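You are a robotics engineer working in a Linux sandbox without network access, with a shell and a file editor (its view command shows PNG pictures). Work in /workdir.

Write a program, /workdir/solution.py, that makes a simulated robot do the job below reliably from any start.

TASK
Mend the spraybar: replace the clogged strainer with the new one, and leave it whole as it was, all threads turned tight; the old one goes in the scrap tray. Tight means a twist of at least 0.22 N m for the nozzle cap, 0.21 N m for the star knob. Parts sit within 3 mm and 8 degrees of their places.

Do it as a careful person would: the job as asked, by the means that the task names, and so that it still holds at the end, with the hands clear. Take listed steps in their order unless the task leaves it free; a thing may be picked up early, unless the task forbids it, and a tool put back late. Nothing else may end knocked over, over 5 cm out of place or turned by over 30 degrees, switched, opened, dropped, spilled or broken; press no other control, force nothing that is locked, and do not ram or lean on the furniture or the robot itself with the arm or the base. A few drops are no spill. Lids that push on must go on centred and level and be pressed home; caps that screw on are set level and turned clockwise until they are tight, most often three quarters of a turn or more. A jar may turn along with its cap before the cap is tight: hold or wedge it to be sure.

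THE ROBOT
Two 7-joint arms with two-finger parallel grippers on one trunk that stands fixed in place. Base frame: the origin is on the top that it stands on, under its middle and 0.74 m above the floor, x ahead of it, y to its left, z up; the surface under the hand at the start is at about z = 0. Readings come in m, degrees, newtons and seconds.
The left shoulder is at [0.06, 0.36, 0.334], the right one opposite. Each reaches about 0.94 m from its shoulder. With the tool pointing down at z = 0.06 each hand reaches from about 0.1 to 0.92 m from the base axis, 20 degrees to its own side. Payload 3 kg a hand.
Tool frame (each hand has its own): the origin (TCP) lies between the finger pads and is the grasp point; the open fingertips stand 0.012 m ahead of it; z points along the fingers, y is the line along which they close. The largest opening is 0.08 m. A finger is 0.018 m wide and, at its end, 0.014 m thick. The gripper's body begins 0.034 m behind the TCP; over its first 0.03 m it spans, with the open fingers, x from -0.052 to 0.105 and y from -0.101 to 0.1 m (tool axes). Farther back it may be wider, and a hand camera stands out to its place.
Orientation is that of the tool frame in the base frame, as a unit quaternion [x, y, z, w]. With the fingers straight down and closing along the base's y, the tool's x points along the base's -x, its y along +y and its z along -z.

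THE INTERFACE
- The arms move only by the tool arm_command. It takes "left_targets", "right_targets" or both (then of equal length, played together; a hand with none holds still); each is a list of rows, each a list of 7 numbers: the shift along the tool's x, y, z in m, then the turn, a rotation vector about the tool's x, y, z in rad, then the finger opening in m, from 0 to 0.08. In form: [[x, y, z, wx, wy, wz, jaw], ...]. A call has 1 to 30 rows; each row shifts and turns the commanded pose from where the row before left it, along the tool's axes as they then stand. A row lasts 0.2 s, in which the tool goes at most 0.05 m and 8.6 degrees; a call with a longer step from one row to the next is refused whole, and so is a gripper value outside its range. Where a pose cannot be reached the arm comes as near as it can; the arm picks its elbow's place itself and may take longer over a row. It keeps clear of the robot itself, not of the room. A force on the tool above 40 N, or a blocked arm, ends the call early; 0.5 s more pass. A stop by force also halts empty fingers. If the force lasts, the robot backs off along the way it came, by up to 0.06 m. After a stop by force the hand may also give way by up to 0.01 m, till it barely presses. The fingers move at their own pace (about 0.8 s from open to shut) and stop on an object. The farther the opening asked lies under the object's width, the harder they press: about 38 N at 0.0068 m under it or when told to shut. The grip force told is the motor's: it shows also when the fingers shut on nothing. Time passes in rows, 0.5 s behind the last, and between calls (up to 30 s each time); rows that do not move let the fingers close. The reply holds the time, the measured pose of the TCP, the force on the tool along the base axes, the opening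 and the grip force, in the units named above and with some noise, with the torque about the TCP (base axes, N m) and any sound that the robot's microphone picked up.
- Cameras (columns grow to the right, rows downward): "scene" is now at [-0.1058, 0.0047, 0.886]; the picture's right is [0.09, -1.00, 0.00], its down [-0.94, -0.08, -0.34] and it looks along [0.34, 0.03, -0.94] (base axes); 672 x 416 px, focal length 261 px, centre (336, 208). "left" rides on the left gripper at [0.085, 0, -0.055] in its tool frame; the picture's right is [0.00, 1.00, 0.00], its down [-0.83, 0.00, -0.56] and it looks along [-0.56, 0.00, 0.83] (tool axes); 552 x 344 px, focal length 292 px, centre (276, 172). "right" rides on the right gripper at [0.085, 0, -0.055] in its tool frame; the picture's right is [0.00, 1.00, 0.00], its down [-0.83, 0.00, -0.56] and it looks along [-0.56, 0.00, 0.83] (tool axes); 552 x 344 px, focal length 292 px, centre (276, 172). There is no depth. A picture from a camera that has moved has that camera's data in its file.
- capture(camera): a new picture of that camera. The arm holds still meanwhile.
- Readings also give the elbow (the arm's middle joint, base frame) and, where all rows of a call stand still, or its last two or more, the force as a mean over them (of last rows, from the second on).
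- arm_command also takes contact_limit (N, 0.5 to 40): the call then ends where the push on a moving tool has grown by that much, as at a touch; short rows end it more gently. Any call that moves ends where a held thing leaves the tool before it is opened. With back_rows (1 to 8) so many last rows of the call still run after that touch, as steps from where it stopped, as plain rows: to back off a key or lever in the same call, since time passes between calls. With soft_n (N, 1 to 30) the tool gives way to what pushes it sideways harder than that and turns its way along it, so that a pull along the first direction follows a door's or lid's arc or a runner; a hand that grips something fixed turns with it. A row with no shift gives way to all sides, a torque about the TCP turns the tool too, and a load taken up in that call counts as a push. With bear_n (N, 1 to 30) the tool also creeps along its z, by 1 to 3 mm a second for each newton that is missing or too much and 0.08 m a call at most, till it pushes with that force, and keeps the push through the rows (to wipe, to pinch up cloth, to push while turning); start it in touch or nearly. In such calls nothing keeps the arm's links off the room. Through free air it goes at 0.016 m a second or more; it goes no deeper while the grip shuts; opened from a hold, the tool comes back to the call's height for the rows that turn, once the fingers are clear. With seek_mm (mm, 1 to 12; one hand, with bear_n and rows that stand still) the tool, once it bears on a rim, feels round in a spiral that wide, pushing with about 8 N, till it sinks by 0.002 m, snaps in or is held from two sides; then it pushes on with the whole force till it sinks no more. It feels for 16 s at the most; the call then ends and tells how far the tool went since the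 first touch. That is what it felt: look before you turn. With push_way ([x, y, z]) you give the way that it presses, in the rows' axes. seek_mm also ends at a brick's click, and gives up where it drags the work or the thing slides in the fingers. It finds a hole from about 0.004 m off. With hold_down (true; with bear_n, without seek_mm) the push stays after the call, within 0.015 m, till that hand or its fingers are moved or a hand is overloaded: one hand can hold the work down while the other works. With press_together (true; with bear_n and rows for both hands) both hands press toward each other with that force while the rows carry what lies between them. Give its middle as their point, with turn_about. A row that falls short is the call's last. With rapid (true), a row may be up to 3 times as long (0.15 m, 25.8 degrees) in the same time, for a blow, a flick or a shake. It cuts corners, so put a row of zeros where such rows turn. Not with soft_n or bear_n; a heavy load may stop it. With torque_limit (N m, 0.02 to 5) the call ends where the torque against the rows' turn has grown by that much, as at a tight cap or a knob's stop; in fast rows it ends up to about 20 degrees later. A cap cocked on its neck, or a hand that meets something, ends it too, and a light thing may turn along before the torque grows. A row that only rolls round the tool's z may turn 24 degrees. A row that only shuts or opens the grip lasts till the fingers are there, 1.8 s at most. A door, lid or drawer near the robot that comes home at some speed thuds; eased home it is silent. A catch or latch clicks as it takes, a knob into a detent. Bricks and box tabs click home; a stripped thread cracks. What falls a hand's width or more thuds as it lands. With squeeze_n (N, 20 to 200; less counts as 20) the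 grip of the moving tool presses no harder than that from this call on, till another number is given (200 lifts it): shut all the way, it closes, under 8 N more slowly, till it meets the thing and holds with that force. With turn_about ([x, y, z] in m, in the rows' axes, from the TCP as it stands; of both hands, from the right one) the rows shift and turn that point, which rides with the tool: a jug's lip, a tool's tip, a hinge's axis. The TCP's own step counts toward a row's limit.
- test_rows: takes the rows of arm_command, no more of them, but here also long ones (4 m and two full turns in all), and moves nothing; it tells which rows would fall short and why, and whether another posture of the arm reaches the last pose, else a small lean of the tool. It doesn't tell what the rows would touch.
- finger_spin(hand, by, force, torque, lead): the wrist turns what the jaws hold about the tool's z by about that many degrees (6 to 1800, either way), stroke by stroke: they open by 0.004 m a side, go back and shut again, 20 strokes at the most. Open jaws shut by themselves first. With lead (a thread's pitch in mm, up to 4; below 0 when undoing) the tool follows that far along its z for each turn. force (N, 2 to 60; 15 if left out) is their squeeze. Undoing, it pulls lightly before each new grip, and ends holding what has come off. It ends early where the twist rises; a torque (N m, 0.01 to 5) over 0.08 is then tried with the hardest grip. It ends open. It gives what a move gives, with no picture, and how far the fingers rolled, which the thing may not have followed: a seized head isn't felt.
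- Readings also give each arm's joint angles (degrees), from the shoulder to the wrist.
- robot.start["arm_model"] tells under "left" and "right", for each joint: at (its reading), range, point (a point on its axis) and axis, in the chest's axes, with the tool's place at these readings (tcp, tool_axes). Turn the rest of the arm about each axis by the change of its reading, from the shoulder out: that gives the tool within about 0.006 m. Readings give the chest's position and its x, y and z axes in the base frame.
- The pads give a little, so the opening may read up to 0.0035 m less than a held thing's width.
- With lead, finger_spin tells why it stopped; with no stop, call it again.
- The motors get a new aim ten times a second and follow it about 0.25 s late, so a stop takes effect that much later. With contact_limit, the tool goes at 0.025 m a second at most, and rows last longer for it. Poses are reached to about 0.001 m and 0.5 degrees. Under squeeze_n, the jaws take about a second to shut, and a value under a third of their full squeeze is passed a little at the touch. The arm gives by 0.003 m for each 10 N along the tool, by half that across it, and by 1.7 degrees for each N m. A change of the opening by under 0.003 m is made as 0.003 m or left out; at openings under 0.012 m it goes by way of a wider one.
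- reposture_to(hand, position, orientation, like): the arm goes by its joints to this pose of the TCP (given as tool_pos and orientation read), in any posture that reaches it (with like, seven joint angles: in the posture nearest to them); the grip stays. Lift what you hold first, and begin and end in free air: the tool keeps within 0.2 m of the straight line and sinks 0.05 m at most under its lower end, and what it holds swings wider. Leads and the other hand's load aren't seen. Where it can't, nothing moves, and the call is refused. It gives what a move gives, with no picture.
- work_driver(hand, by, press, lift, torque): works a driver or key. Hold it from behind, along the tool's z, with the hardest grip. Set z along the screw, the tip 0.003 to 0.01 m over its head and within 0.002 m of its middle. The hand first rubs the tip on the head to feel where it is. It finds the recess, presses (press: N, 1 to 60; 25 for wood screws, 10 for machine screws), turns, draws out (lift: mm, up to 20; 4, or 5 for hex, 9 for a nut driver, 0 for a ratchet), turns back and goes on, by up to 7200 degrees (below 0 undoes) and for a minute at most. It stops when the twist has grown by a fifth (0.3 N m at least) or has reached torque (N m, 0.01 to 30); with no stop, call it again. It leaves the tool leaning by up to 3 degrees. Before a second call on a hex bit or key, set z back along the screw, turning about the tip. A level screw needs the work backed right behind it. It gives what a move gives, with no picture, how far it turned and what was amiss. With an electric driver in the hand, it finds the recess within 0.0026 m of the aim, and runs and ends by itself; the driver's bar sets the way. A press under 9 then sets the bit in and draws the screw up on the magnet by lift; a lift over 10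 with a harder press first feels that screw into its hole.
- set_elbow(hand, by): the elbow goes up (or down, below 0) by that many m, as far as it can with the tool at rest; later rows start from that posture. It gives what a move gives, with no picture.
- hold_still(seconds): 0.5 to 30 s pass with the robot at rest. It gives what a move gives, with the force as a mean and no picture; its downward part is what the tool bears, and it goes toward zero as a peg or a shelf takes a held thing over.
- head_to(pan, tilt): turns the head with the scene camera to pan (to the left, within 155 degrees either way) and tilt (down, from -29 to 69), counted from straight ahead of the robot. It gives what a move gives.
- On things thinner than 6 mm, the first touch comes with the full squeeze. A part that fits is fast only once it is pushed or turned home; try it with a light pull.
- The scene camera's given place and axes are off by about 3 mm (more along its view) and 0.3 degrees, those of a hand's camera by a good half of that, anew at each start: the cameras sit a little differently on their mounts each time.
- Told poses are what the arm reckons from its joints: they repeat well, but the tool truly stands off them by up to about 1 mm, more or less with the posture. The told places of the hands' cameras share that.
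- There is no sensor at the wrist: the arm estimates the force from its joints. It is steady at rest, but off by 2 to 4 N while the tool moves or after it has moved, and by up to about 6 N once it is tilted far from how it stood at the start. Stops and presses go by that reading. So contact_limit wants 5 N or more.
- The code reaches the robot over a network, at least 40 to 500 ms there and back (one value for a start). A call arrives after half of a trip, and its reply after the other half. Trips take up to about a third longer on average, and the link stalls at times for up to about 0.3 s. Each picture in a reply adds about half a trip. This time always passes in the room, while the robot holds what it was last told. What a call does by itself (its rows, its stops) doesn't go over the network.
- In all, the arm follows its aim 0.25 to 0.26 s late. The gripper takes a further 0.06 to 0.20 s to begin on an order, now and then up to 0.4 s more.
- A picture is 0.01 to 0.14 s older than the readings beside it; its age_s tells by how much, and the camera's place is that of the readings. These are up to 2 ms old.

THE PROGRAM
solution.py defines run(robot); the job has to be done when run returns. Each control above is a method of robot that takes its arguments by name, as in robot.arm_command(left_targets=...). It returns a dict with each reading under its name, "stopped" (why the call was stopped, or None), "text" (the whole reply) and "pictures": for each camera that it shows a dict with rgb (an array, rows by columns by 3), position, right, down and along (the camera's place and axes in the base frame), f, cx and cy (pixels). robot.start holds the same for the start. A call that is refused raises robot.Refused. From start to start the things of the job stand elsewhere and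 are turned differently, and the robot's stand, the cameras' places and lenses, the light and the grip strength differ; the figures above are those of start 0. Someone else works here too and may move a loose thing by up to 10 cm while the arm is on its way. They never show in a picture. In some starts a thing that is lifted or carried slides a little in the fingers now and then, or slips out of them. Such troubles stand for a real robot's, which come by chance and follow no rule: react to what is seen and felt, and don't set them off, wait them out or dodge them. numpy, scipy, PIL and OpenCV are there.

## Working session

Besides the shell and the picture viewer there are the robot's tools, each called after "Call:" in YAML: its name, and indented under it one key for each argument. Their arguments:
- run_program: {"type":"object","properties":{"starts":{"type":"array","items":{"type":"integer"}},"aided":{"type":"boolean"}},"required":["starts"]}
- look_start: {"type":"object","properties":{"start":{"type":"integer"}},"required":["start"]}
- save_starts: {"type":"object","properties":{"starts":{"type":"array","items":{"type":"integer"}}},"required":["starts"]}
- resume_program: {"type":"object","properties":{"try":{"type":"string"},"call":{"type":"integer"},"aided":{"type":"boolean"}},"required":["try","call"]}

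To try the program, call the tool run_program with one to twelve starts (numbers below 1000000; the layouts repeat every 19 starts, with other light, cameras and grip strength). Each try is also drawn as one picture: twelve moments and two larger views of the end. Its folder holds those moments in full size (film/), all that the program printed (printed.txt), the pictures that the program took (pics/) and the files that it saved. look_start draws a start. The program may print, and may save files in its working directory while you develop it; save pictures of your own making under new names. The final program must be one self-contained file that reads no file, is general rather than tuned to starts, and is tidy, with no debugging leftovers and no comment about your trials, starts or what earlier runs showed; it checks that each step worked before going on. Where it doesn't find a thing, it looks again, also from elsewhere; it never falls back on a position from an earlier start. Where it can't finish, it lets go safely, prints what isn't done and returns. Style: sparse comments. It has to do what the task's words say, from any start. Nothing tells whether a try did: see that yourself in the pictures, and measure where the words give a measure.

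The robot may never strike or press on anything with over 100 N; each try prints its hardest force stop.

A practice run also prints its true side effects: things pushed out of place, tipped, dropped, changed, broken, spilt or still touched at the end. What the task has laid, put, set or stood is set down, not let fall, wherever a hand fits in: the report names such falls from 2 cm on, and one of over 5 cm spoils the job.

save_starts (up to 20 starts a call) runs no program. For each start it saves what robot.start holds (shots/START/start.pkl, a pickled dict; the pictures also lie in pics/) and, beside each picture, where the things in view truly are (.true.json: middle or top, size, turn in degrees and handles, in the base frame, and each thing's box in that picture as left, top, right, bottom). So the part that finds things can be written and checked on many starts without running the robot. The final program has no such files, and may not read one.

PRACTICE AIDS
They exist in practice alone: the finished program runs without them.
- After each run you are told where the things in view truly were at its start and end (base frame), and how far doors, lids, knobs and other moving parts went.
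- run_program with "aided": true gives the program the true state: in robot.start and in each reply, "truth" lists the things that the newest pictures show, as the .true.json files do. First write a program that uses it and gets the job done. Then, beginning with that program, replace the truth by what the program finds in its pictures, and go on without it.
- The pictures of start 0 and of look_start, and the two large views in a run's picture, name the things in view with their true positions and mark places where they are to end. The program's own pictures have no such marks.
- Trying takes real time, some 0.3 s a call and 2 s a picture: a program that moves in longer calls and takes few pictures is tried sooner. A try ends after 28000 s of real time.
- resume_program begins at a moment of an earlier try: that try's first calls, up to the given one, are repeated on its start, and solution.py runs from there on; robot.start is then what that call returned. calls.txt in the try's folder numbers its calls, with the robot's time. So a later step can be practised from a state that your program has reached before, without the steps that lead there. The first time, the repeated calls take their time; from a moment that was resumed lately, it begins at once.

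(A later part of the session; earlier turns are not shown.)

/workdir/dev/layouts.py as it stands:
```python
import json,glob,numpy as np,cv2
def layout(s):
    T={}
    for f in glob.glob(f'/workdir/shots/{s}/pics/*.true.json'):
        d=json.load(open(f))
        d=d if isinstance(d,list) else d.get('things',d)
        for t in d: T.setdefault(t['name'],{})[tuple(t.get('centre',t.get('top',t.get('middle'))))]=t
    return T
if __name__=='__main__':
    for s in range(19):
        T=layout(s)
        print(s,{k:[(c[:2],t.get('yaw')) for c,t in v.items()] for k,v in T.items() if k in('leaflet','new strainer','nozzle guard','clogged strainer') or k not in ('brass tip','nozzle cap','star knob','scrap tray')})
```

```bash
cd /workdir && cat dev/job.py
```

```text
BENCH = lattice(np.arange(6, 66), np.arange(-72, 73), [0]).reshape(60, -1, 3) * 0.01
SURVEY = {'right': (((0.47, -0.38), 10), ((0.30, -0.03), 25)), 'left': (((0.45, 0.45), 12), ((0.29, 0.22), 27))}
HOVER = 0.035
TWIST = 0.4


class Lost(Trouble):
    """The part is not in the hand, or not where it was thought to be."""


def looking_at(point, away, R):
    """Where the TCP is when the hand's camera has the point in the middle of its picture."""
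    return point - R @ (CAMERA_AT + away * CAMERA_ALONG)


def tightness(gap, least):
    return np.where(gap < least, np.inf, 3 * np.maximum(0, 1 - gap / 0.02) ** 2)


class Job:
    def __init__(self, robot):
        self.arms = [Arm(robot, 'right'), Arm(robot, 'left')]
        self.room = Room(self.arms)
        self.arm = self.held = self.hold = self.bar = self.bar_axes = None
        self.bare = np.zeros(BENCH.shape[:2], bool)
        self.knobs = [Part('right knob', KNOB), Part('left knob', KNOB)]
        self.guard, self.cap, self.tip = Part('guard', GUARD), Part('cap', CAP), Part('tip', TIP)
        self.old, self.new = Part('clogged strainer', CLOGGED), Part('new strainer', STRAINER)
        self.tray, self.block = Part('tray', TRAY), Part('block', BLOCK)
        self.room.parts = [*self.knobs, self.guard, self.cap, self.tip, self.old, self.new, self.tray, self.block]

    # Moving about

    def use(self, arm):
        if arm is not self.arm:
            if self.arm:
                self.home()
                self.arm.posture(PARKED_JOINTS)
            self.arm = arm
            arm.posture(READY_JOINTS)

    def home(self):
        if not self.go(*(v[0] for v in self.arm.chain.forward(READY_JOINTS)[:2])):
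            self.arm.move(np.maximum(self.arm.p, [-1, -1, 0.3]), contact_limit=15)
        self.arm.posture(READY_JOINTS)

    def way(self, p, R, lift=0.0):
        """Poses that lead to `lift` above (p, R), from where the arm can go on down; or None."""
        arm = self.arm
        points = [HAND, fingers(arm.opening if self.held else arm.jaw)]
        if self.held:
            points.append(self.hold.foot + self.held.skin @ self.hold.axes.T)
        ways = self.room.ways(arm, p + lift * UP, R, np.vstack(points), self.room.prisms(arm, [self.held]),
                              0.018 if self.held else 0.04)
        return next((poses for poses in islice(ways, 3) if arm.can_follow(poses + [(p, R)])), None)

    def go(self, p, R, lift=0.0, jaw=None):
        """Travels to `lift` above the pose; tells whether it got there."""
        arm = self.arm
        if jaw is not None and not self.held:
            arm.jaw = min(0.08, float(jaw))
        for _ in range(2):
            poses = self.way(p, R, lift)
            if poses is None:
                return False
            arrived = arm.follow(poses)
            self.feel_hold()
            if arrived:
                return True
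            arm.move(np.maximum(arm.p, [-1, -1, 0.2]), contact_limit=15)
            arm.posture(arm.chain.inverse(arm.p, arm.R)[0][0])
        return False

    def go_best(self, p, R, costs, lift=0.0, jaws=0.08):
        """Travels to the cheapest of the poses that an arm gets to; gives its index, or None."""
        for arm in sorted(costs, key=lambda arm: costs[arm].min(initial=np.inf)):
            cost = costs[arm].copy()
            for _ in range(min(14, np.isfinite(cost).sum())):
                k = cost.argmin()
                self.use(arm)
                if self.go(p[k], R[k], lift, np.broadcast_to(jaws, len(p))[k]):
                    return k
                cost += 0.7 * (swing(R, R[k]) < 12)
                cost[k] = np.inf
        return None

    def rate(self, arm, p, R, points, without=(), least=0.003):
        """A cost for each pose, infinite where the hand doesn't fit or reach."""
        cost = tightness(clearance(p, R, points, self.room.prisms(arm, without)), least)
        cost[p[:, 2] + (R[:, 2] @ HAND.T).min(1) < 0.004] = np.inf
        for at in (p, np.maximum(p, [-1, -1, 0.15])):
            fits = np.isfinite(cost)
            if fits.any():
                cost[fits] += self.room.strain(arm, at[fits], R[fits]) / 2
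        return cost + 0.6 * (arm is not self.arm)

    # Looking

    def survey(self):
        for arm in self.arms:
            hub, z = arm.chain.shoulder, np.clip(arm.p[2], 0.30, 0.35)
            out = unit((arm.p - hub) * [1, 1, 0])
            arm.follow([(np.r_[(arm.p - 0.03 * out)[:2], z], arm.R), (np.r_[(hub + 0.37 * out)[:2], 0.34], arm.R)], jaw=0.08)
        self.arms[1].posture(PARKED_JOINTS)
        views = []
        for shift in ((0, 0), (-0.03, 0.1), (-0.03, -0.1)):
            for arm in self.arms:
                if self.arm:
                    self.arm.posture(PARKED_JOINTS)
                self.arm = arm
                arm.posture(READY_JOINTS)
                for place, tilt in SURVEY[arm.name]:
                    arm.move(looking_at(np.r_[np.add(place, shift), 0], 0.54, facing(0, tilt)), facing(0, tilt))
                    views.append(arm.look())
                arm.posture(READY_JOINTS)
            count, middle, yaw = max(map(find_bar, views), key=lambda found: found[0])
            if count > 3.3:
                break
        else:
            raise Trouble('the spraybar was not found')
        self.set_bar(middle, about_z(yaw))
        for knob, x in zip(self.knobs, STUDS):
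            knob.assign(middle + x * self.bar_axes[:, 0], self.bar_axes)
        leaflet = find_leaflet(views, middle, self.bar_axes)
        if leaflet:
            self.room.add_leaflet(*leaflet)
        for part in (self.tray, self.block, self.new):
            self.spot(part, views)
        for view in views:
            pixels = view.project(BENCH)
            self.bare |= view.inside(pixels) & (pixels[..., 1] < 245) & (view.lookup(view.saturation, pixels) < 0.15)

    def set_bar(self, middle, axes):
        self.bar, self.bar_axes = middle, axes
        self.room.add_bar(middle, axes)
        self.guard.assign(middle, axes)

    def lookalikes(self, part):
        """Places and radii of other things of the part's colour."""
        others = [(other.foot + other.axes[:, 2] * other.outline[:, 2].mean(), 0.012) for other in self.room.parts
                  if other is not part and other.foot is not None and other.kind.colour == part.kind.colour]
        if part.kind.colour == 'gold':
            others += [(self.bar + self.bar_axes @ [x, 0, z], 0.012) for x in NOZZLES for z in (0.075, 0.098)]
            others.append((self.bar + self.bar_axes @ [-0.228, 0, 0.04], 0.015))
        return others

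    def spot(self, part, views, within=np.inf):
        """Notes where the part rests, if one of the pictures shows it."""
        if part.kind is GUARD:
            match, foot, axes = max((find_guard(view, part.foot, part.axes, min(within, 0.2)) for view in views),
                                    key=lambda found: found[0])
            found = match > 0.3
        else:
            supports = [] if part.kind.length else [
                other.prism()._replace(top=TRAY_FLOOR) if other is self.tray else other.prism()
                for other in (self.guard, self.tray, self.block) if other.foot is not None]
            misfit, foot, axes = min((find_resting(view, part, within, self.lookalikes(part), supports) for view in views),
                                     key=lambda found: found[0])
            found = misfit < 1.2 and self.on_bench(foot)
            if found and min(axes[2, 2], part.axes[2, 2]) > 0.95 and not part.kind.length:
                axes = about_z(heading(part.axes[:, 0]))
        if found:
            part.foot, part.axes, part.mounted = foot, axes, False
        return found

    def spot_on_seat(self, part, view):
        """Notes how high the part sits on its seat, if the picture shows it there."""
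        kind = part.kind
        above = kind.thread or 0.006
        match, foot, _ = refine(view, kind, part.seat + above / 2 * UP, self.bar_axes, self.bar_axes,
                                [0.002, 0.002, above / 2 + 0.005, 0])
        if match > 0.45:
            part.foot, part.mounted = np.r_[part.seat[:2], foot[2]], True
            if part.axes[2, 2] < 0.99 or kind is GUARD:
                part.axes = self.bar_axes
        return match > 0.45

    def on_bench(self, point):
        prisms = self.room.things.get('leaflet', []) + self.room.things['back']
        return abs(point[1]) < 0.75 and distance(point + 0.01 * UP, prisms) > 0

    def view_of(self, point, away, yaws=YAWS, tilts=(0, 15, 30)):
        """A picture of the point from the handiest direction, or None if there is none."""
        turns = lattice(yaws, tilts)
        R = facing(turns[:, 0], turns[:, 1])
        p = looking_at(point, away, R)
        sight = point + np.linspace(0.035 / away, 1, 40)[:, None, None] * (p + R @ CAMERA_AT - point)
        hidden = distance(sight, self.room.prisms(without=[part for part in self.room.parts if not part.mounted])).min(0) < 0.008
        base = np.where(p[:, 2] > 0.36, np.inf, 2.0 * hidden + 0.5 * (p[:, 2] > 0.3))
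        costs = {arm: base + self.rate(arm, p, R, np.vstack([HAND, fingers(0.08)]), least=0.012)
                 + (swing(R, arm.R) / 350 if arm is self.arm else 0.9) for arm in ([self.arm] if self.held else self.arms)}
        return None if self.go_best(p, R, costs) is None else self.arm.look()

    def search(self, part):
        """Looks for a part, from close by its last place first and then farther afield."""
        last = self.bar + 0.2 * self.bar_axes[:, 0] if part.foot is None else part.foot * [1, 1, 0]
        looks = [(last, 0.3, YAWS)] + [(last, 0.33, YAWS[k:k + 4]) for k in range(0, 24, 4)]
        looks += [(self.bar + self.bar_axes @ [x, y, 0], 0.45, YAWS) for y in (0.08, -0.12) for x in (0.3, 0.0, -0.3)]
        by_seat = part.seat is not None and apart(last, part.seat) < 0.03
        for count, (point, away, yaws) in enumerate(looks):
            if by_seat and count in (0, 3):
                view = self.view_of(part.seat + part.kind.height * UP, 0.17, YAWS[count * 4:count * 4 + 12] if count else YAWS)
                if view and self.spot_on_seat(part, view):
                    return
            view = self.view_of(point, away, yaws)
            if view and self.spot(part, [view], 0.15 if count < 3 and part.foot is not None else np.inf):
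                for thing in (self.tray, self.block):
                    self.spot(thing, [view], 0.15)
                return
        raise Trouble(f'the {part.name} was not found')

    def calibrate(self, knob):
        """Finds how the hand's camera sits from pictures of a knob from several sides."""
        arm, top, working = self.arm, knob.foot + KNOB.height * UP, self.arm.told[1]
        views, pixels = [], []
        for offsets in ([0], [-105, -85, -65], [105, 85, 65], [0]):
            R = about_z(offsets) @ working
            p = np.tile(top + (0.024 if views else 0.06) * UP, (len(R), 1))
            cost = self.rate(arm, p, R, HAND, least=0.01) + np.arange(len(R))
            if self.go_best(p, R, {arm: cost}) is not None:
                view = arm.look()
                foot, misfit = find_level(view, knob, top - KNOB.height * UP, 0.02)
                if misfit < 2.0:
                    top = foot + KNOB.height * UP
                    views.append(view)
                    pixels.append(view.project(top))
        if len(views) < 3:
            return

        def misses(x):
            for view in views:
                view.remount(x[:6])
            seen = [view.project([x[6], x[7], top[2]]) - pixel for view, pixel in zip(views, pixels)]
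            return np.r_[np.concatenate(seen) / 0.7, x[:3] / 0.002, x[3:6] / 0.003]
        x = least_squares(misses, np.r_[np.zeros(6), top[:2]], x_scale=0.001, loss='soft_l1').x
        arm.mount = x[:6]
        knob.assign(x[6:], knob.axes)

    # Taking hold

    def placings(self, arm, part, hold, places, yaws):
        """Poses of the tool, and their costs, that put a part so held down at the places."""
        cost, tilt = best_rest(part, hold, places[0, 2])
        R = facing(yaws, tilt)
        p = places + part.rise(R[0] @ hold.axes) * UP - R @ hold.foot
        return p, R, cost + self.rate(arm, p, R, HAND, [part])

    def goals(self, part, goal):
        """Places, and yaws of the tool there."""
        if goal == 'tray':
            options = lattice([-0.025, 0, 0.025], [-0.015, 0, 0.015], YAWS[::2])
            return self.tray.foot + (options * [1, 1, 0]) @ self.tray.axes.T + TRAY_FLOOR * UP, options[:, 2]
        yaws = heading(self.bar_axes[:, 0]) + (np.array([0.0, 180.0]) if part.kind is GUARD else YAWS)
        return np.tile(part.seat + part.kind.thread * UP, (len(yaws), 1)), yaws

    def onward(self, arm, part, p, R, cost, goal):
        """Adds to the costs of the best grips what it takes to reach the goal with them; the others get infinite."""
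        total, known = np.full(len(cost), np.inf), {}
        for k in np.argsort(cost)[:np.isfinite(cost).sum()]:
            hold = clamped(part, part.foot, part.axes, p[k], R[k])
            key = tuple(hold.axes[:, 2].round(2))
            if key not in known and cost[k] < total.min() + 1:
                if goal is None:
                    known[key] = best_rest(part, hold, 0.0)[0]
                elif goal == 'tray' or hold.lean < part.kind.slant:
                    known[key] = self.placings(arm, part, hold, *self.goals(part, goal))[2].min()
            total[k] = cost[k] + known.get(key, np.inf)
        return total + 1.5 * (goal == 'seat' and arm is not part.finder)

    def hover(self, part, goal, failed):
        """Goes over the part; gives the pose and opening for a grip, whether it is tight, and whether it will do for the goal."""
        for tight, least in ((False, 0.004), (True, 0.001)):
            p, R, jaw, cost = grips(part, tight)
            cost = cost + sum(2.0 * (swing(R, bad) < 10) for bad in failed)
            prisms = self.room.prisms(without=[part])
            if not part.mounted:
                cost += tightness(clearance(p, R, fingers(jaw), prisms), least)
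            fits = np.flatnonzero(np.isfinite(cost))
            if len(fits) > 600:
                fits = fits[np.argsort(cost[fits] + tightness(clearance(p[fits], R[fits], HAND, prisms), least))[:1500]]
            p, R, jaw, cost = p[fits], R[fits], jaw[fits], cost[fits]
            if len(fits):
                costs = {arm: cost + self.rate(arm, p, R, HAND, [part], least) for arm in self.arms}
                for aim in dict.fromkeys([None if tight and goal == 'seat' else goal, None]):
                    options = {arm: self.onward(arm, part, p, R, cost, aim) for arm, cost in costs.items()}
                    k = self.go_best(p, R, options, HOVER, jaw + 0.018 * (not tight))
                    if k is not None:
                        return p[k], R[k], jaw[k], tight, aim == goal
        return None

    def take(self, part, goal, wanted):
< truncated lines 294-346 >
... * UP, step=0.008)
        self.feel_hold()

    def held_pose(self):
        return self.arm.p + self.arm.R @ self.hold.foot, self.arm.R @ self.hold.axes

    def feel_hold(self):
        part = self.held
        if part and self.arm.opening < 0.5 * part.kind.width:
            foot, axes = self.held_pose()
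            self.held, part.foot, part.axes = None, foot * [1, 1, 0], about_z(heading(axes[:, 0]))
            raise Lost(f'the {part.name} slipped out')

    def look_at_hold(self, leeway=(0.0015, 0.0015, 0.012, 6)):
        """Notes how the held part has slid and swung in the fingers."""
        arm, part = self.arm, self.held
        across = unit(np.cross(UP, arm.R[:, 1]))
        frame = np.array([across, arm.R[:, 1], np.cross(across, arm.R[:, 1])]).T
        before = self.held_pose()
        match, foot, axes = refine(arm.look(), part.kind, *before, frame, np.multiply(leeway, [1, 1, 1, 0.5 if part.kind is GUARD else 1]))
        if match > 0.45:
            if swing(axes, before[1]) < (1 if part.kind is GUARD else 4):
                foot, axes = foot + (axes - before[1])[:, 2] * part.kind.height / 2, before[1]
            self.hold = clamped(part, foot, axes, arm.p, arm.R)

    # Setting down

    def lower(self, part, place, yaw):
        """Lowers the held part onto the place beneath it; tells how far above that it has stopped."""
        arm = self.arm
        self.look_at_hold()
        p, R, _ = (v[0] for v in self.placings(arm, part, self.hold, place[None], np.array([yaw])))
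        arm.settle(np.r_[p[:2], max(arm.told[0][2], p[2] + 0.005)], R)
        arm.move(p - 0.002 * UP, step=0.0025, contact_limit=8)
        self.feel_hold()
        return arm.p[2] - p[2]

    def let_go(self):
        arm, part = self.arm, self.held
        part.foot, part.axes = self.held_pose()
        self.held, arm.told = None, (arm.p, arm.R)
        arm.move(arm.p, jaw=arm.opening + 0.013)

    def set_down(self, part, place, yaw):
        """Tells whether the place was free."""
        if self.lower(part, place, yaw) > 0.012:
            self.arm.shift(0.02 * UP, step=0.008)
            return False
        self.let_go()
        self.arm.shift(HOVER * UP, step=0.012)
        if not self.spot(part, [self.arm.look()], 0.012 if part.kind is GUARD else 0.1):
            self.search(part)
        return True

    def free_places(self, part, wanted, relay):
        """Places for the held part on bare bench, well apart from the rest, with yaws of the tool and costs."""
        places = BENCH[::2, ::2].reshape(-1, 3)
        places = places[np.abs(apart(places, self.arm.chain.shoulder) - 0.5) < 0.27]
        turns = wrap(YAWS[::2])
        yaws = self.arm.yaw + turns
        shape = part.skin[::2] if part.kind is GUARD else circle(part.kind.radius + 0.005, 0.0, 8)
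        points = places[:, None, None] + shape @ about_z(yaws).transpose(0, 2, 1)
        cells = np.rint((points - BENCH[0, 0])[..., :2] / 0.01).astype(int).clip(0, np.array(self.bare.shape) - 1)
        room = distance(points, self.room.prisms(without=[part]), 0.07).min(2)
        loose = [other for other in self.room.parts if other is not part and other.foot is not None and not other.mounted]
        good = self.bare[cells[..., 0], cells[..., 1]].all(2) & (room > 0.02)
        for other in loose:
            good &= distance(points, [other.prism()]).min(2) > (0.09 if other in (self.new, wanted) else 0.04)
        cost = 6 * apart(places, self.arm.p if relay or part.seat is None else part.seat)[:, None] + 14 * (0.07 - room)
        cost = np.where(good, cost + np.abs(turns) / (60 if part.kind is GUARD else 600), np.inf)
        best = np.argsort(cost.min(1))[:min(good.any(1).sum(), 220)]
        places, yaws, cost = np.repeat(places[best], len(yaws), 0), np.tile(yaws, len(best)), cost[best]
        if relay and len(best):
            regrips = [self.rate(arm, places + part.kind.grip * UP, facing(yaws), HAND, [part], 0.006) + 0.5 * (arm is not part.finder)
                       for arm in self.arms]
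            cost += np.min(regrips, 0).reshape(cost.shape).min(1, keepdims=True)
        return places, yaws, cost.ravel()

    def park(self, part, wanted=None, relay=False):
        """Puts the held part down on the bench, away from the wanted one; in a relay, where a better grip can be had."""
        places, yaws, cost = self.free_places(part, wanted, relay)
        if len(places):
            p, R, strain = self.placings(self.arm, part, self.hold, places, yaws)
            cost, options = cost + strain, []
            while np.isfinite(cost).any() and len(options) < 8:
                k = cost.argmin()
                poses = self.way(p[k], R[k], 0.016)
                if poses:
                    options.append((cost[k] + 8 * max(at[2] for at, _ in poses), k))
                cost[apart(places, places[k]) < 0.07] = np.inf
            for _, k in sorted(options):
                if self.go(p[k], R[k], 0.016) and self.set_down(part, places[k], yaws[k]):
                    return
        raise Trouble(f'no room for the {part.name}')

    def in_tray(self, part):
        floor = self.tray.prism()
        return distance(part.middle * [1, 1, 0], [floor._replace(half=np.subtract(floor.half, 0.005))]) == 0

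    def discard(self, part):
        """Sets the held part down in the tray; tells whether it has."""
        for _ in range(3):
            places, yaws = self.goals(part, 'tray')
            p, R, cost = self.placings(self.arm, part, self.hold, places, yaws)
            k = self.go_best(p, R, {self.arm: cost + 15 * apart(places, self.tray.foot)}, 0.06)
            if k is None:
                return False
            expected = self.tray.foot
            if not self.spot(self.tray, [self.arm.look()], 0.15):
                self.search(self.tray)
            elif apart(self.tray.foot, expected) < 0.01:
                self.arm.move(p[k] + 0.016 * UP, step=0.015)
                self.feel_hold()
                return self.set_down(part, places[k], yaws[k])
        return False

    def seat(self, part):
        """Lowers the held part into its place on the bar, feeling for the way in if it catches; tells whether it is in."""
        arm, kind = self.arm, part.kind
        places, yaws = self.goals(part, 'seat')
        p, R, cost = self.placings(arm, part, self.hold, places, yaws)
        lift = kind.entry - kind.thread + 0.014
        k = self.go_best(p, R, {arm: cost + 0.3 * np.abs(R[:, :, 0] @ self.bar_axes[:, 0]) + swing(R, arm.R) / 1000}, lift)
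        if k is None:
            return False

        def caught():
            self.look_at_hold()
            return self.held_pose()[0][2] > places[k, 2] + kind.short
        if self.lower(part, places[k], yaws[k]) > kind.short and caught():
            arm.follow([arm.told], rest=2, bear_n=8, seek_mm=4, push_way=(arm.told[1].T @ -UP).tolist())
            arm.told = arm.p, arm.R
            self.feel_hold()
            if caught() and kind is not KNOB:
                arm.shift(lift * UP, step=0.008)
                return False
        part.mounted = True
        return True

    def bring(self, part, goal, wanted=None):
        """Takes a part to its goal: 'seat', 'tray', or None for a free place on the bench."""
        for _ in range(9):
            try:
                direct = self.take(part, goal, wanted)
                if goal is None:
                    return self.park(part, wanted)
                if not (direct and (self.seat(part) if goal == 'seat' else self.discard(part))):
                    self.park(part, relay=True)
            except Lost as trouble:
                print(trouble)
                self.arm.move(np.maximum(self.arm.p + 0.03 * UP, [-1, -1, 0.1]), jaw=0.08, step=0.02)
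                self.search(part)
                if goal is None and not part.mounted and distance(part.middle * [1, 1, 0], self.room.prisms(without=[part])) > 0.05:
                    return None
            if part.mounted if goal == 'seat' else goal == 'tray' and self.in_tray(part):
                return None
        raise Trouble(f'could not bring the {part.name} to its place')

    # Threads

    def upright_over(self, part, lift):
        """Brings the handiest arm, fingers down and open, over the part's seat, turned so that the wrist has room to roll."""
        R = facing(heading(self.bar_axes[:, 0]) + YAWS)
        p = np.tile(part.foot + part.kind.grip * UP, (len(R), 1))
        costs = {}
        for arm in self.arms:
            cost = self.rate(arm, p, R, HAND, [part])
            costs[arm] = cost + sum(np.roll(cost.clip(0, 5), k) for k in range(-3, 4)) / 3
            costs[arm] -= 2.0 * (arm is part.finder or (part.kind is KNOB and arm.mount is None))
        if self.go_best(p, R, costs, lift) is None:
            raise Trouble(f'the {part.name} is out of reach')

    def straddle(self, part):
        """Puts the open fingers round a threaded part on the bar, on its axis."""
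        kind = part.kind
        self.upright_over(part, 0.06 if kind is KNOB else 0.03)
        arm, R = self.arm, self.arm.told[1]
        if part.finder is None:
            part.finder = arm
            if arm.mount is None and kind is KNOB:
                self.calibrate(part)
            else:
                for lift in (0.06, 0.026) if kind is KNOB else (0.03,):
                    self.go(part.seat + kind.grip * UP, R, lift)
                    place, misfit = find_level(arm.look(), part, part.seat, 0.02 if kind is KNOB else 0.008)
                    if misfit < 2:
                        part.assign(place, part.axes)
        self.go(part.foot + kind.grip * UP, R, 0.026, kind.width + 0.016)
        arm.settle(part.foot + kind.grip * UP, R)

    def screw(self, part, way, until, **options):
        """Turns a part up (-1) or down (1) its thread, keeping the hand on its axis; tells whether it came to the end."""
        arm, kind = self.arm, part.kind
        gone = 0.0
        while gone < 2.2 * kind.thread:
            reply = arm.spin(by=way * 1080, lead=way * kind.pitch, **options)
            if until in reply['text']:
                return True
            gone += max(abs(reply['fingers rolled']), 180) / 360 * kind.pitch / 1000
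            height = min(gone, kind.thread) if way < 0 else max(kind.thread - gone, 0.002)
            arm.settle(part.seat + (kind.grip + height) * UP, facing(arm.yaw))
        return False

    def unscrew(self, part):
        self.straddle(part)
        arm = self.arm
        if not self.screw(part, -1, 'come off', force=30, torque=1.0):
            raise Trouble(f'the {part.name} does not come off')
        self.grasped(part, clamped(part, arm.p - part.kind.grip * UP, part.axes, arm.p, arm.R))

    def tighten(self, part):
        """Tells whether the twist rose to the torque."""
        if self.hold.lean > 3 or abs(self.hold.foot[2] - part.kind.grip) > 0.004:
            self.let_go()
            part.foot = np.r_[part.seat[:2], part.foot[2]]
            self.arm.shift(HOVER * UP, step=0.012)
        if not self.held:
            self.straddle(part)
        self.held = None
        return self.screw(part, 1, 'torque asked', force=25, torque=TWIST)

    # The job

    def find_clogged(self):
        for x in (0.0, 0.08, -0.08):
            view = self.view_of(self.bar + self.bar_axes @ [x, 0, 0.05], 0.3)
            if view:
                tag = (view.on_level(np.argwhere(view.mask('orange'))[:, ::-1], 0.048) - self.bar) @ self.bar_axes
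                along = tag[(np.abs(tag[:, 1]) < 0.035), 0]
                votes = (np.abs(along[:, None] - NOZZLES) < 0.04).sum(0)
                if votes.max() > 40 and votes.max() > 0.7 * votes.sum():
                    self.spot(self.new, [view], 0.12)
                    return NOZZLES[votes.argmax()]
        raise Trouble('the tag on the clogged nozzle was not found')

    def remove_guard(self):
        right, left = (knob.seat * [1, 1, 0] for knob in self.knobs)
        self.set_bar((left + right) / 2, about_z(heading(left - right)))
        self.bring(self.guard, None)
        self.guard.finder = self.arm

    def remove_cap(self):
        x = self.find_clogged()
        self.room.add_bar(self.bar, self.bar_axes, opened=x)
        for part in (self.cap, self.tip, self.old):
            part.assign(self.bar + x * self.bar_axes[:, 0], self.bar_axes)
        self.bring(self.cap, None)
        for part in (self.tip, self.old, self.new):
            part.assign(self.cap.seat, self.bar_axes, mounted=part is not self.new)
            part.finder = self.cap.finder

    def discard_old(self):
        if self.tray.foot is None:
            self.search(self.tray)
        self.bring(self.old, 'tray')

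    def is_home(self, part):
        """Looks, twice if need be, whether the part is all the way down on its seat."""
        for view in (self.arm.look, partial(self.view_of, part.seat + part.kind.height * UP, 0.16, tilts=(0,))):
            view = view()
            if view and self.spot_on_seat(part, view) and part.foot[2] < part.seat[2] + 0.003:
                part.foot = part.seat
                return True
        self.search(part)
        return part.mounted and part.foot[2] < part.seat[2] + 0.003

    def fit(self, part):
        """Puts a part back on the bar and makes sure that it is home, and tight if it has a thread."""
        for _ in range(4):
            self.bring(part, 'seat')
            tight = self.tighten(part) if part.kind.thread else True
            if self.held:
                self.let_go()
            self.arm.move(np.maximum(self.arm.told[0], [-1, -1, part.seat[2] + part.kind.grip + HOVER]), step=0.012)
            if self.is_home(part) and tight:
                return
        raise Trouble(f'the {part.name} does not go home')

    def steps(self):
        return [('find the spraybar', self.survey),
                *((f'take off the {knob.name}', partial(self.bring, knob, None)) for knob in self.knobs),
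                ('take off the guard', self.remove_guard),
                ('take off the cap', self.remove_cap),
                ('take out the tip', partial(self.bring, self.tip, None)),
                ('put the clogged strainer in the tray', self.discard_old),
                *((f'fit the {part.name}', partial(self.fit, part))
                  for part in (self.new, self.tip, self.cap, self.guard, *self.knobs[::-1]))]

    def stand_down(self):
        """Puts down whatever is in the hand and moves clear."""
        with suppress(Trouble):
            if self.held:
                self.park(self.held)
        if self.arm and not self.held:
            self.home()


def run(robot):
    job = Job(robot)
    steps = job.steps()
    try:
        while steps:
            steps[0][1]()
            steps.pop(0)
    except (Trouble, robot.Refused) as trouble:
        print(f'Stopped: {trouble}. Not done:', '; '.join(name for name, _ in steps))
    with suppress(robot.Refused):
        job.stand_down()
```

```bash
cd /workdir && sed -n 288,352p dev/job.py; cat dev/log.py dev/x_drop.py dev/fake.py
```

```text
                    k = self.go_best(p, R, options, HOVER, jaw + 0.018 * (not tight))
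                    if k is not None:
                        return p[k], R[k], jaw[k], tight, aim == goal
        return None

    def take(self, part, goal, wanted):
        """Grips a part and lifts it clear; tells whether this grip will do for the goal."""
        if part.mounted and part.kind.thread:
            self.unscrew(part)
            return goal is None
        failed, searched = [], False
        for _ in range(9):
            if part.foot is None:
                self.search(part)
            grip = self.hover(part, goal, failed)
            if grip is None:
                if wanted:
                    break
                self.make_room(part)
                continue
            (p, R, jaw, tight, direct), arm, foot, axes = grip, self.arm, part.foot, part.axes
            if not part.mounted:
                if not (self.spot(part, [arm.look()], 0.012 if part.kind is GUARD else 0.15) or searched):
                    self.search(part)
                    searched = True
                    continue
                if np.linalg.norm(part.foot - foot) > 0.004 or swing(part.axes, axes) > 9:
                    continue
                change = about_z(heading((part.axes @ axes.T)[:, 0]))
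                p, R = part.foot + change @ (p - foot), change @ R
            arm.move(p + HOVER / 2 * UP, R, jaw=jaw)
            if arm.move(p, step=0.004, contact_limit=12):
                arm.settle(p, R)
                arm.move(p, jaw=0.0, squeeze_n=40 if part.kind is GUARD else 25)
                if arm.opening > 0.75 * part.kind.width:
                    self.grasped(part, clamped(part, part.foot, part.axes, arm.p, arm.R))
                    if tight or not part.standing:
                        self.look_at_hold((0.003, 0.0015, 0.005, 12))
                    return direct
                arm.move(p, jaw=jaw)
            arm.move(p + HOVER * UP, step=0.01)
            failed.append(R)
            searched = False
        raise Trouble(f'could not grip the {part.name}')

    def make_room(self, part):
        """Moves the nearest of the other parts that have been put down out of the way."""
        others = [other for other in (*self.knobs, self.guard, self.cap, self.tip, self.new)
                  if other is not part and other.foot is not None and not other.mounted]
        gaps = [distance(part.middle * [1, 1, 0], [other.prism()]) for other in others]
        if min(gaps, default=1) > 0.08:
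            raise Trouble(f'no hand fits at the {part.name}')
        self.bring(others[np.argmin(gaps)], None, wanted=part)

    def grasped(self, part, hold):
        self.held, self.hold = part, hold
        rise = part.kind.seat + part.kind.entry - self.held_pose()[0][2] if part.mounted else 0.006
        part.mounted = False
        self.arm.shift((max(rise, 0.0) + 0.008) * UP, step=0.008)
        self.feel_hold()

    def held_pose(self):
        return self.arm.p + self.arm.R @ self.hold.foot, self.arm.R @ self.hold.axes

    def feel_hold(self):


import pickle, sys, time, traceback, os, re
np.set_printoptions(precision=4, suppress=True, linewidth=250)
_LOG = open('log.txt', 'w')
_print = print
def print(*a, **kw):
    _print(*a, **kw)
    if 'file' not in kw: _log('PRINT', *a)
_S = dict(job=None, calls=0, drop=None, keep=True)
_TRUE = {'right knob': 'star knob', 'left knob': 'star knob', 'guard': 'nozzle guard', 'cap': 'nozzle cap', 'tip': 'brass tip',
         'clogged strainer': 'clogged strainer', 'new strainer': 'new strainer', 'tray': 'scrap tray', 'block': 'strainer block'}
def _log(*a):
    print('[%d %4.0f]' % (_S['calls'], max(arm.reply['t'] for arm in _S['job'].arms)), *a, file=_LOG, flush=True)
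def _truth(part, middle):
    c = [t for t in _S.get('truth') or [] if t['name'] == _TRUE[part.name] and 'centre' in t]
    return min(c, key=lambda t: np.linalg.norm(t['centre'] - middle), default=None)
def _cmp(part, foot, axes):
    m = foot + axes[:, 2] * part.kind.height / 2; t = _truth(part, m)
    lean = '%.0f' % np.degrees(np.arccos(np.clip(axes[2, 2], -1, 1)))
    return 'lean ' + lean if t is None else 'err %s lean %s/%s' % (((t['centre'] - m) * 1e3).round(1), lean, t['tilt'])
class _Robot:
    def __init__(self, robot): self._r = robot; self.start = robot.start; self.Refused = robot.Refused
    def __getattr__(self, name):
        def call(**kw):
            job = _S['job']
            if name == 'arm_command' and _S['drop'] is not None and job.held and sys._getframe(2).f_code.co_name == 'go':
                key = job.arm.name + '_targets'; rows = kw[key]
                if len(rows) > 5:
                    k = max(2, int(_S['drop'] * len(rows))); _S['drop'] = None
                    self._r.arm_command(**{key: rows[:k] + [[0.0] * 6 + [job.arm.opening + 0.01]] * 2}); _S['calls'] += 1
                    r = self._r.arm_command(**{key: [[0.0] * 7]}); _S['calls'] += 1
                    _log('DROPPED', job.held.name, np.array(r[job.arm.name + '_tool_pos']))
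                    return dict(r, stopped='dropped')
            r = getattr(self._r, name)(**kw); _S['calls'] += 1
            if name == 'capture':
                arm = job.arms[kw['camera'] == 'left']; _S['truth'] = r.get('truth')
                why = sys._getframe(2).f_code.co_name
                r['state'] = dict(p=arm.p, R=arm.R, opening=arm.opening, gain=arm.gain, mount=arm.mount, held=job.held and job.held.name, hold=job.hold and tuple(job.hold),
                                  parts={q.name: (q.foot, q.axes, q.mounted, q.seat) for q in job.room.parts}, bar=(job.bar, job.bar_axes))
                pickle.dump(r, open('s%03d_%s.pkl' % (_S['calls'], why), 'wb'))
            elif name == 'test_rows':
                if 'fall short' in r['text']: _log('   ? test', r['text'][r['text'].find('('):][:110])
            else:
                odd = [l[:90] for l in r['text'].split('\n') if not l.startswith(('t:', 'left_', 'right_', 'chest', 'head pan', 'left joints', 'right joints', 'stops so far', 'hardest press', 'strokes'))]
                if name == 'finger_spin': _log('   spin', kw['by'], 'z %.4f -> %.4f' % (job.arm.p[2], r[kw['hand'] + '_tool_pos'][2]), odd)
                elif odd and not (sys._getframe(3).f_code.co_name == 'lower' and 'as much as was asked' in odd[0] and len(odd) == 1):
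                    _log('   !', sys._getframe(2).f_code.co_name, sys._getframe(3).f_code.co_name, odd)
            return r
        return call
def _wrap(name, after):
    inner = getattr(Job, name)
    def outer(self, *a, **kw):
        out = inner(self, *a, **kw); after(self, out, *a, **kw); return out
    outer.__name__ = name
    setattr(Job, name, outer)
def _pose(arm): return '%s %s yaw %.0f tilt %.0f roll %.0f' % (arm.name[0], arm.p.round(3), heading([arm.R[1, 1], -arm.R[0, 1]]), np.degrees(np.arcsin(arm.R[2, 0])), np.degrees(np.arcsin(arm.R[2, 1])))
_wrap('spot', lambda s, out, part, views, within=0: (out or part not in (s.tray, s.block)) and _log('spot', part.name, out, *((part.foot.round(3), _cmp(part, part.foot, part.axes) if len(views) == 1 else '') if out else ())))
_wrap('spot_on_seat', lambda s, out, part, view: _log('on seat', part.name, out, *(('dz %.1f' % ((part.foot[2] - part.seat[2]) * 1e3), _cmp(part, part.foot, part.axes)) if out else ())))
_wrap('look_at_hold', lambda s, out, *a: _log('hold', s.held.name, _pose(s.arm), 'op %.4f dz %.1f' % (s.arm.opening, (s.hold.foot[2] - s.held.kind.grip) * 1e3), _cmp(s.held, *s.held_pose())))
_wrap('calibrate', lambda s, out, knob: _log('calibrated', s.arm.name, s.arm.mount is not None and (s.arm.mount[:3] * 1e3).round(1), knob.seat))
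_wrap('hover', lambda s, out, part, *a: _log('hover', part.name, out and (_pose(s.arm), 'jaw %.3f' % out[2], 'TIGHT' * out[3], 'relay' * (not out[4]))))
_wrap('lower', lambda s, out, part, *a: abs(out) > 0.002 and _log('lowered', part.name, 'short by %.1f' % (out * 1e3)))
_wrap('seat', lambda s, out, part: out or _log('SEAT FAILED', part.name))
_wrap('tighten', lambda s, out, part: _log('tight', part.name, out))
def _state(job):
    P = lambda x: None if x is None else tuple(x)
    return dict(parts=[{k: (v.name if k == 'finder' and v else v) for k, v in q.__dict__.items() if k in ('foot', 'axes', 'mounted', 'seat', 'finder')} for q in job.room.parts],
                things={k: [tuple(p) for p in v] for k, v in job.room.things.items()}, bar=job.bar, bar_axes=job.bar_axes, bare=job.bare, arm=job.arm and job.arm.name,
                arms=[(a.gain, a.mount, a.jaw) for a in job.arms], calls=_S['calls'])
def _restore(job, st):
    arm = {a.name: a for a in job.arms}
    for q, d in zip(job.room.parts, st['parts']): q.__dict__.update(d); q.finder = arm.get(d['finder'])
    job.room.things = {k: [Prism(*p) for p in v] for k, v in st['things'].items()}
    job.bar, job.bar_axes, job.bare, job.arm = st['bar'], st['bar_axes'], st['bare'], arm[st['arm']]
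    for a, (a.gain, a.mount, a.jaw) in zip(job.arms, st['arms']): pass
    _S['calls'] = st['calls']
_steps = Job.steps
def _dev_steps(job):
    steps, first = _steps(job), 0
    if RESUME:
        _restore(job, pickle.load(open('/workdir/runs/%s/step%d.st' % RESUME, 'rb'))); first = RESUME[1]
    def do(k, name, f):
        pickle.dump(_state(job), open('step%d.st' % k, 'wb')); _log('== STEP', k, name)
        if DROP and job.rng.random() < DROP.get(k, 0): _S['drop'] = job.rng.uniform(0.15, 0.95)
        f(); _S['drop'] = None
    return PLAN(job, [(name, partial(do, k, name, f)) for k, (name, f) in enumerate(steps)][first:])
Job.steps = _dev_steps
RESUME, DROP, PLAN = None, None, lambda job, steps: steps
_run = run
def run(robot):
    init = Job.__init__
    def keep(self, r):
        _S['job'] = self; init(self, r); self.rng = np.random.default_rng(int(abs(np.sum(r.start['pictures']['scene']['position'])) * 1e6) if 'scene' in r.start['pictures'] else 0)
    Job.__init__ = keep
    t = time.process_time()
    try: _run(_Robot(robot))
    except Exception as e: traceback.print_exc(file=_LOG); print('CRASH', repr(e))
    _log('cpu %.0f s' % (time.process_time() - t))
DROP = {k: 1.0 for k in range(1, 13)}
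def PLAN(job, steps):
    def safe(f):
        try: f()
        except Trouble as e:
            _log('TROUBLE', e)
            if job.held: raise
            _S['bad'] = _S.get('bad', 0) + 1
            if _S['bad'] > 2: raise
    return [(n, partial(safe, f) if 'guard' not in n else f) for n, f in steps]
"""Kinematic dry run of the planner on the true layouts."""
import sys,pickle,time; sys.path.insert(0,'/workdir/dev')
from lib import *
import lib
from layouts import layout
np.set_printoptions(precision=3,suppress=True,linewidth=200)
EXTRA={9:(.317,.233),13:(.35,.382),18:(.153,.489)}
LY=0
class Fake:
    class Refused(Exception): pass
    def __init__(s,n):
        s.start=pickle.load(open(f'/workdir/shots/{n}/start.pkl','rb')); s.state=dict(s.start); s.state['text']=''; s.state['stopped']=None
        s.ch={k:Chain(s.start,k) for k in('left','right')}; s.trace=[]; s.rows=0
    def put(s,h,p,R,q):
        s.state[h+'_tool_pos']=p; s.state[h+'_orientation']=Rotation.from_matrix(R).as_quat(); s.state[h+'_joint angles']=q
    def arm_command(s,**kw):
        h='left' if 'left_targets' in kw else 'right'; rows=kw[h+'_targets']
        p=np.array(s.state[h+'_tool_pos']); R=Rotation.from_quat(s.state[h+'_orientation']).as_matrix(); P=[];RR=[]
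        for r in rows:
            assert np.linalg.norm(r[:3])<=.05 and np.linalg.norm(r[3:6])<=np.radians(8.6)
            p=p+R@r[:3]; R=R@turn(r[3:6]); P.append(p); RR.append(R); s.trace.append((h,p,s.job.held and s.job.held.name)); s.rows+=1
        q,ok=s.ch[h].inverse(np.array(P),np.array(RR),margin=1)
        if not ok.all(): print('     (fake: IK fails at',np.array(P)[~ok][0],')')
        s.put(h,p,R,q[-1]); jaw=rows[-1][6]
        s.state[h+'_opening']=jaw if jaw>0 else s.width; s.state['text']=''
        return dict(s.state)
    def test_rows(s,**kw): return dict(text='ok')
    def reposture_to(s,hand,position,orientation,like):
        s.put(hand,np.array(position),Rotation.from_quat(orientation).as_matrix(),np.array(like)); return dict(s.state)
    def finger_spin(s,hand,by,**kw):
        r=dict(s.state); r['text']='come off torque asked'; s.width=.032
        if by>0: s.state[hand+'_tool_pos']=r[hand+'_tool_pos']=np.array(r[hand+'_tool_pos'])-[0,0,.007]
        if by<0:
            r[hand+'_opening']=.032; r[hand+'_finger_force']=28; s.state[hand+'_tool_pos']=r[hand+'_tool_pos']=np.array(r[hand+'_tool_pos'])+[0,0,.009]
        return r
def pose(arm): return '%s %s y%.0f t%.0f r%.0f q%s'%(arm.name[0],arm.p.round(3),heading([arm.R[1,1],-arm.R[0,1]]),np.degrees(np.arcsin(arm.R[2,0])),np.degrees(np.arcsin(arm.R[2,1])),arm.q.round().astype(int))
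class Dry(Job):
    verbose=True
    def survey(s):
        T=s.T; b=np.array(list(T['nozzle guard'])[0])*[1,1,0]; s.set_bar(b,about_z(90)); [k.assign(b+[0,x,0],s.bar_axes) for k,x in zip(s.knobs,STUDS)]
        s.arm=s.arms[1]; s.arm.posture(READY_JOINTS); s.arms[0].posture(PARKED_JOINTS)
        L=list(T['leaflet'].values())[0]; A=about_z(L['yaw']+180); s.room.add_leaflet(np.array(L['centre'])*[1,1,0]+.0965*A[:,1],A)
        s.tray.foot=b+[0,-.335,0]; s.block.foot=b+[-.01,.29,0]
        for t in T.get('strainer block',{}).values(): s.block.foot=np.array(t['centre'])*[1,1,0]; s.block.axes=about_z(t['yaw']+90)
        c=s.strainer or (list(T['new strainer'])[0] if 'new strainer' in T else EXTRA.get(s.n,(b[0]-.07,b[1]+.2)))
        s.new.foot=np.array([c[0],c[1],0])
        if s.n==11 and not s.strainer: s.new.axes=about_z(LY)@about_y(82); s.new.foot=np.array(c)-.017*s.new.axes[:,2]
        s.bare=np.ones(BENCH.shape[:2],bool)
    def spot(s,*a,**k): return True
    def look_at_hold(s,*a): return False
    def spot_on_seat(s,part,view): part.foot=part.seat; return True
    def calibrate(s,knob): s.arm.mount=np.zeros(6)
    def find_clogged(s): s.view_of(s.bar+[0,0,.05],.3); return .045
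    def hover(s,part,*a):
        s.robot.width=part.kind.width; return super().hover(part,*a)
    def grasped(s,part,*a):
        if s.verbose and (s.verbose>1 or part in(s.new,)): print('   take',part.name,pose(s.arm))
        super().grasped(part,*a)
    def let_go(s):
        if s.verbose and (s.verbose>1 or s.held in(s.new,)): print('   put ',s.held.name,pose(s.arm))
        part=s.held; super().let_go()
        if not part.kind.length:
            sl=np.degrees(np.arcsin(min(1,part.axes[2,2]))); sl=min(part.kind.slopes,key=lambda x:abs(x-sl))
            if sl!=90 or part.axes[2,2]<.9999: part.axes=about_z(heading(part.axes[:,2]))@about_y(90-sl)
    def in_place(s,*a,**k): return True
Arm.look=lambda s:True
lib.find_level=lambda v,p,f,m=0:(f,0)
def dry(n,verbose=1,strainer=None):
    r=Fake(n); j=Dry(r); r.job=j; j.robot=r; j.T=layout(24 if n==5 else n); j.n=n; j.verbose=verbose; j.strainer=strainer; t=time.time()
    print('layout',n)
    try:
        for name,f in j.steps(): f()
    except Trouble as e: print('   TROUBLE',e)
    z={}
    for h,p,w in r.trace:
        if w: z[w]=max(z.get(w,0),p[2])
    print('   rows',r.rows,'cpu %.0f'%(time.time()-t),'top',{k[:5]:round(float(v),2) for k,v in z.items()})
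    return r,j
if __name__=='__main__':
    for n in sys.argv[2:]: dry(int(n),int(sys.argv[1]))
```

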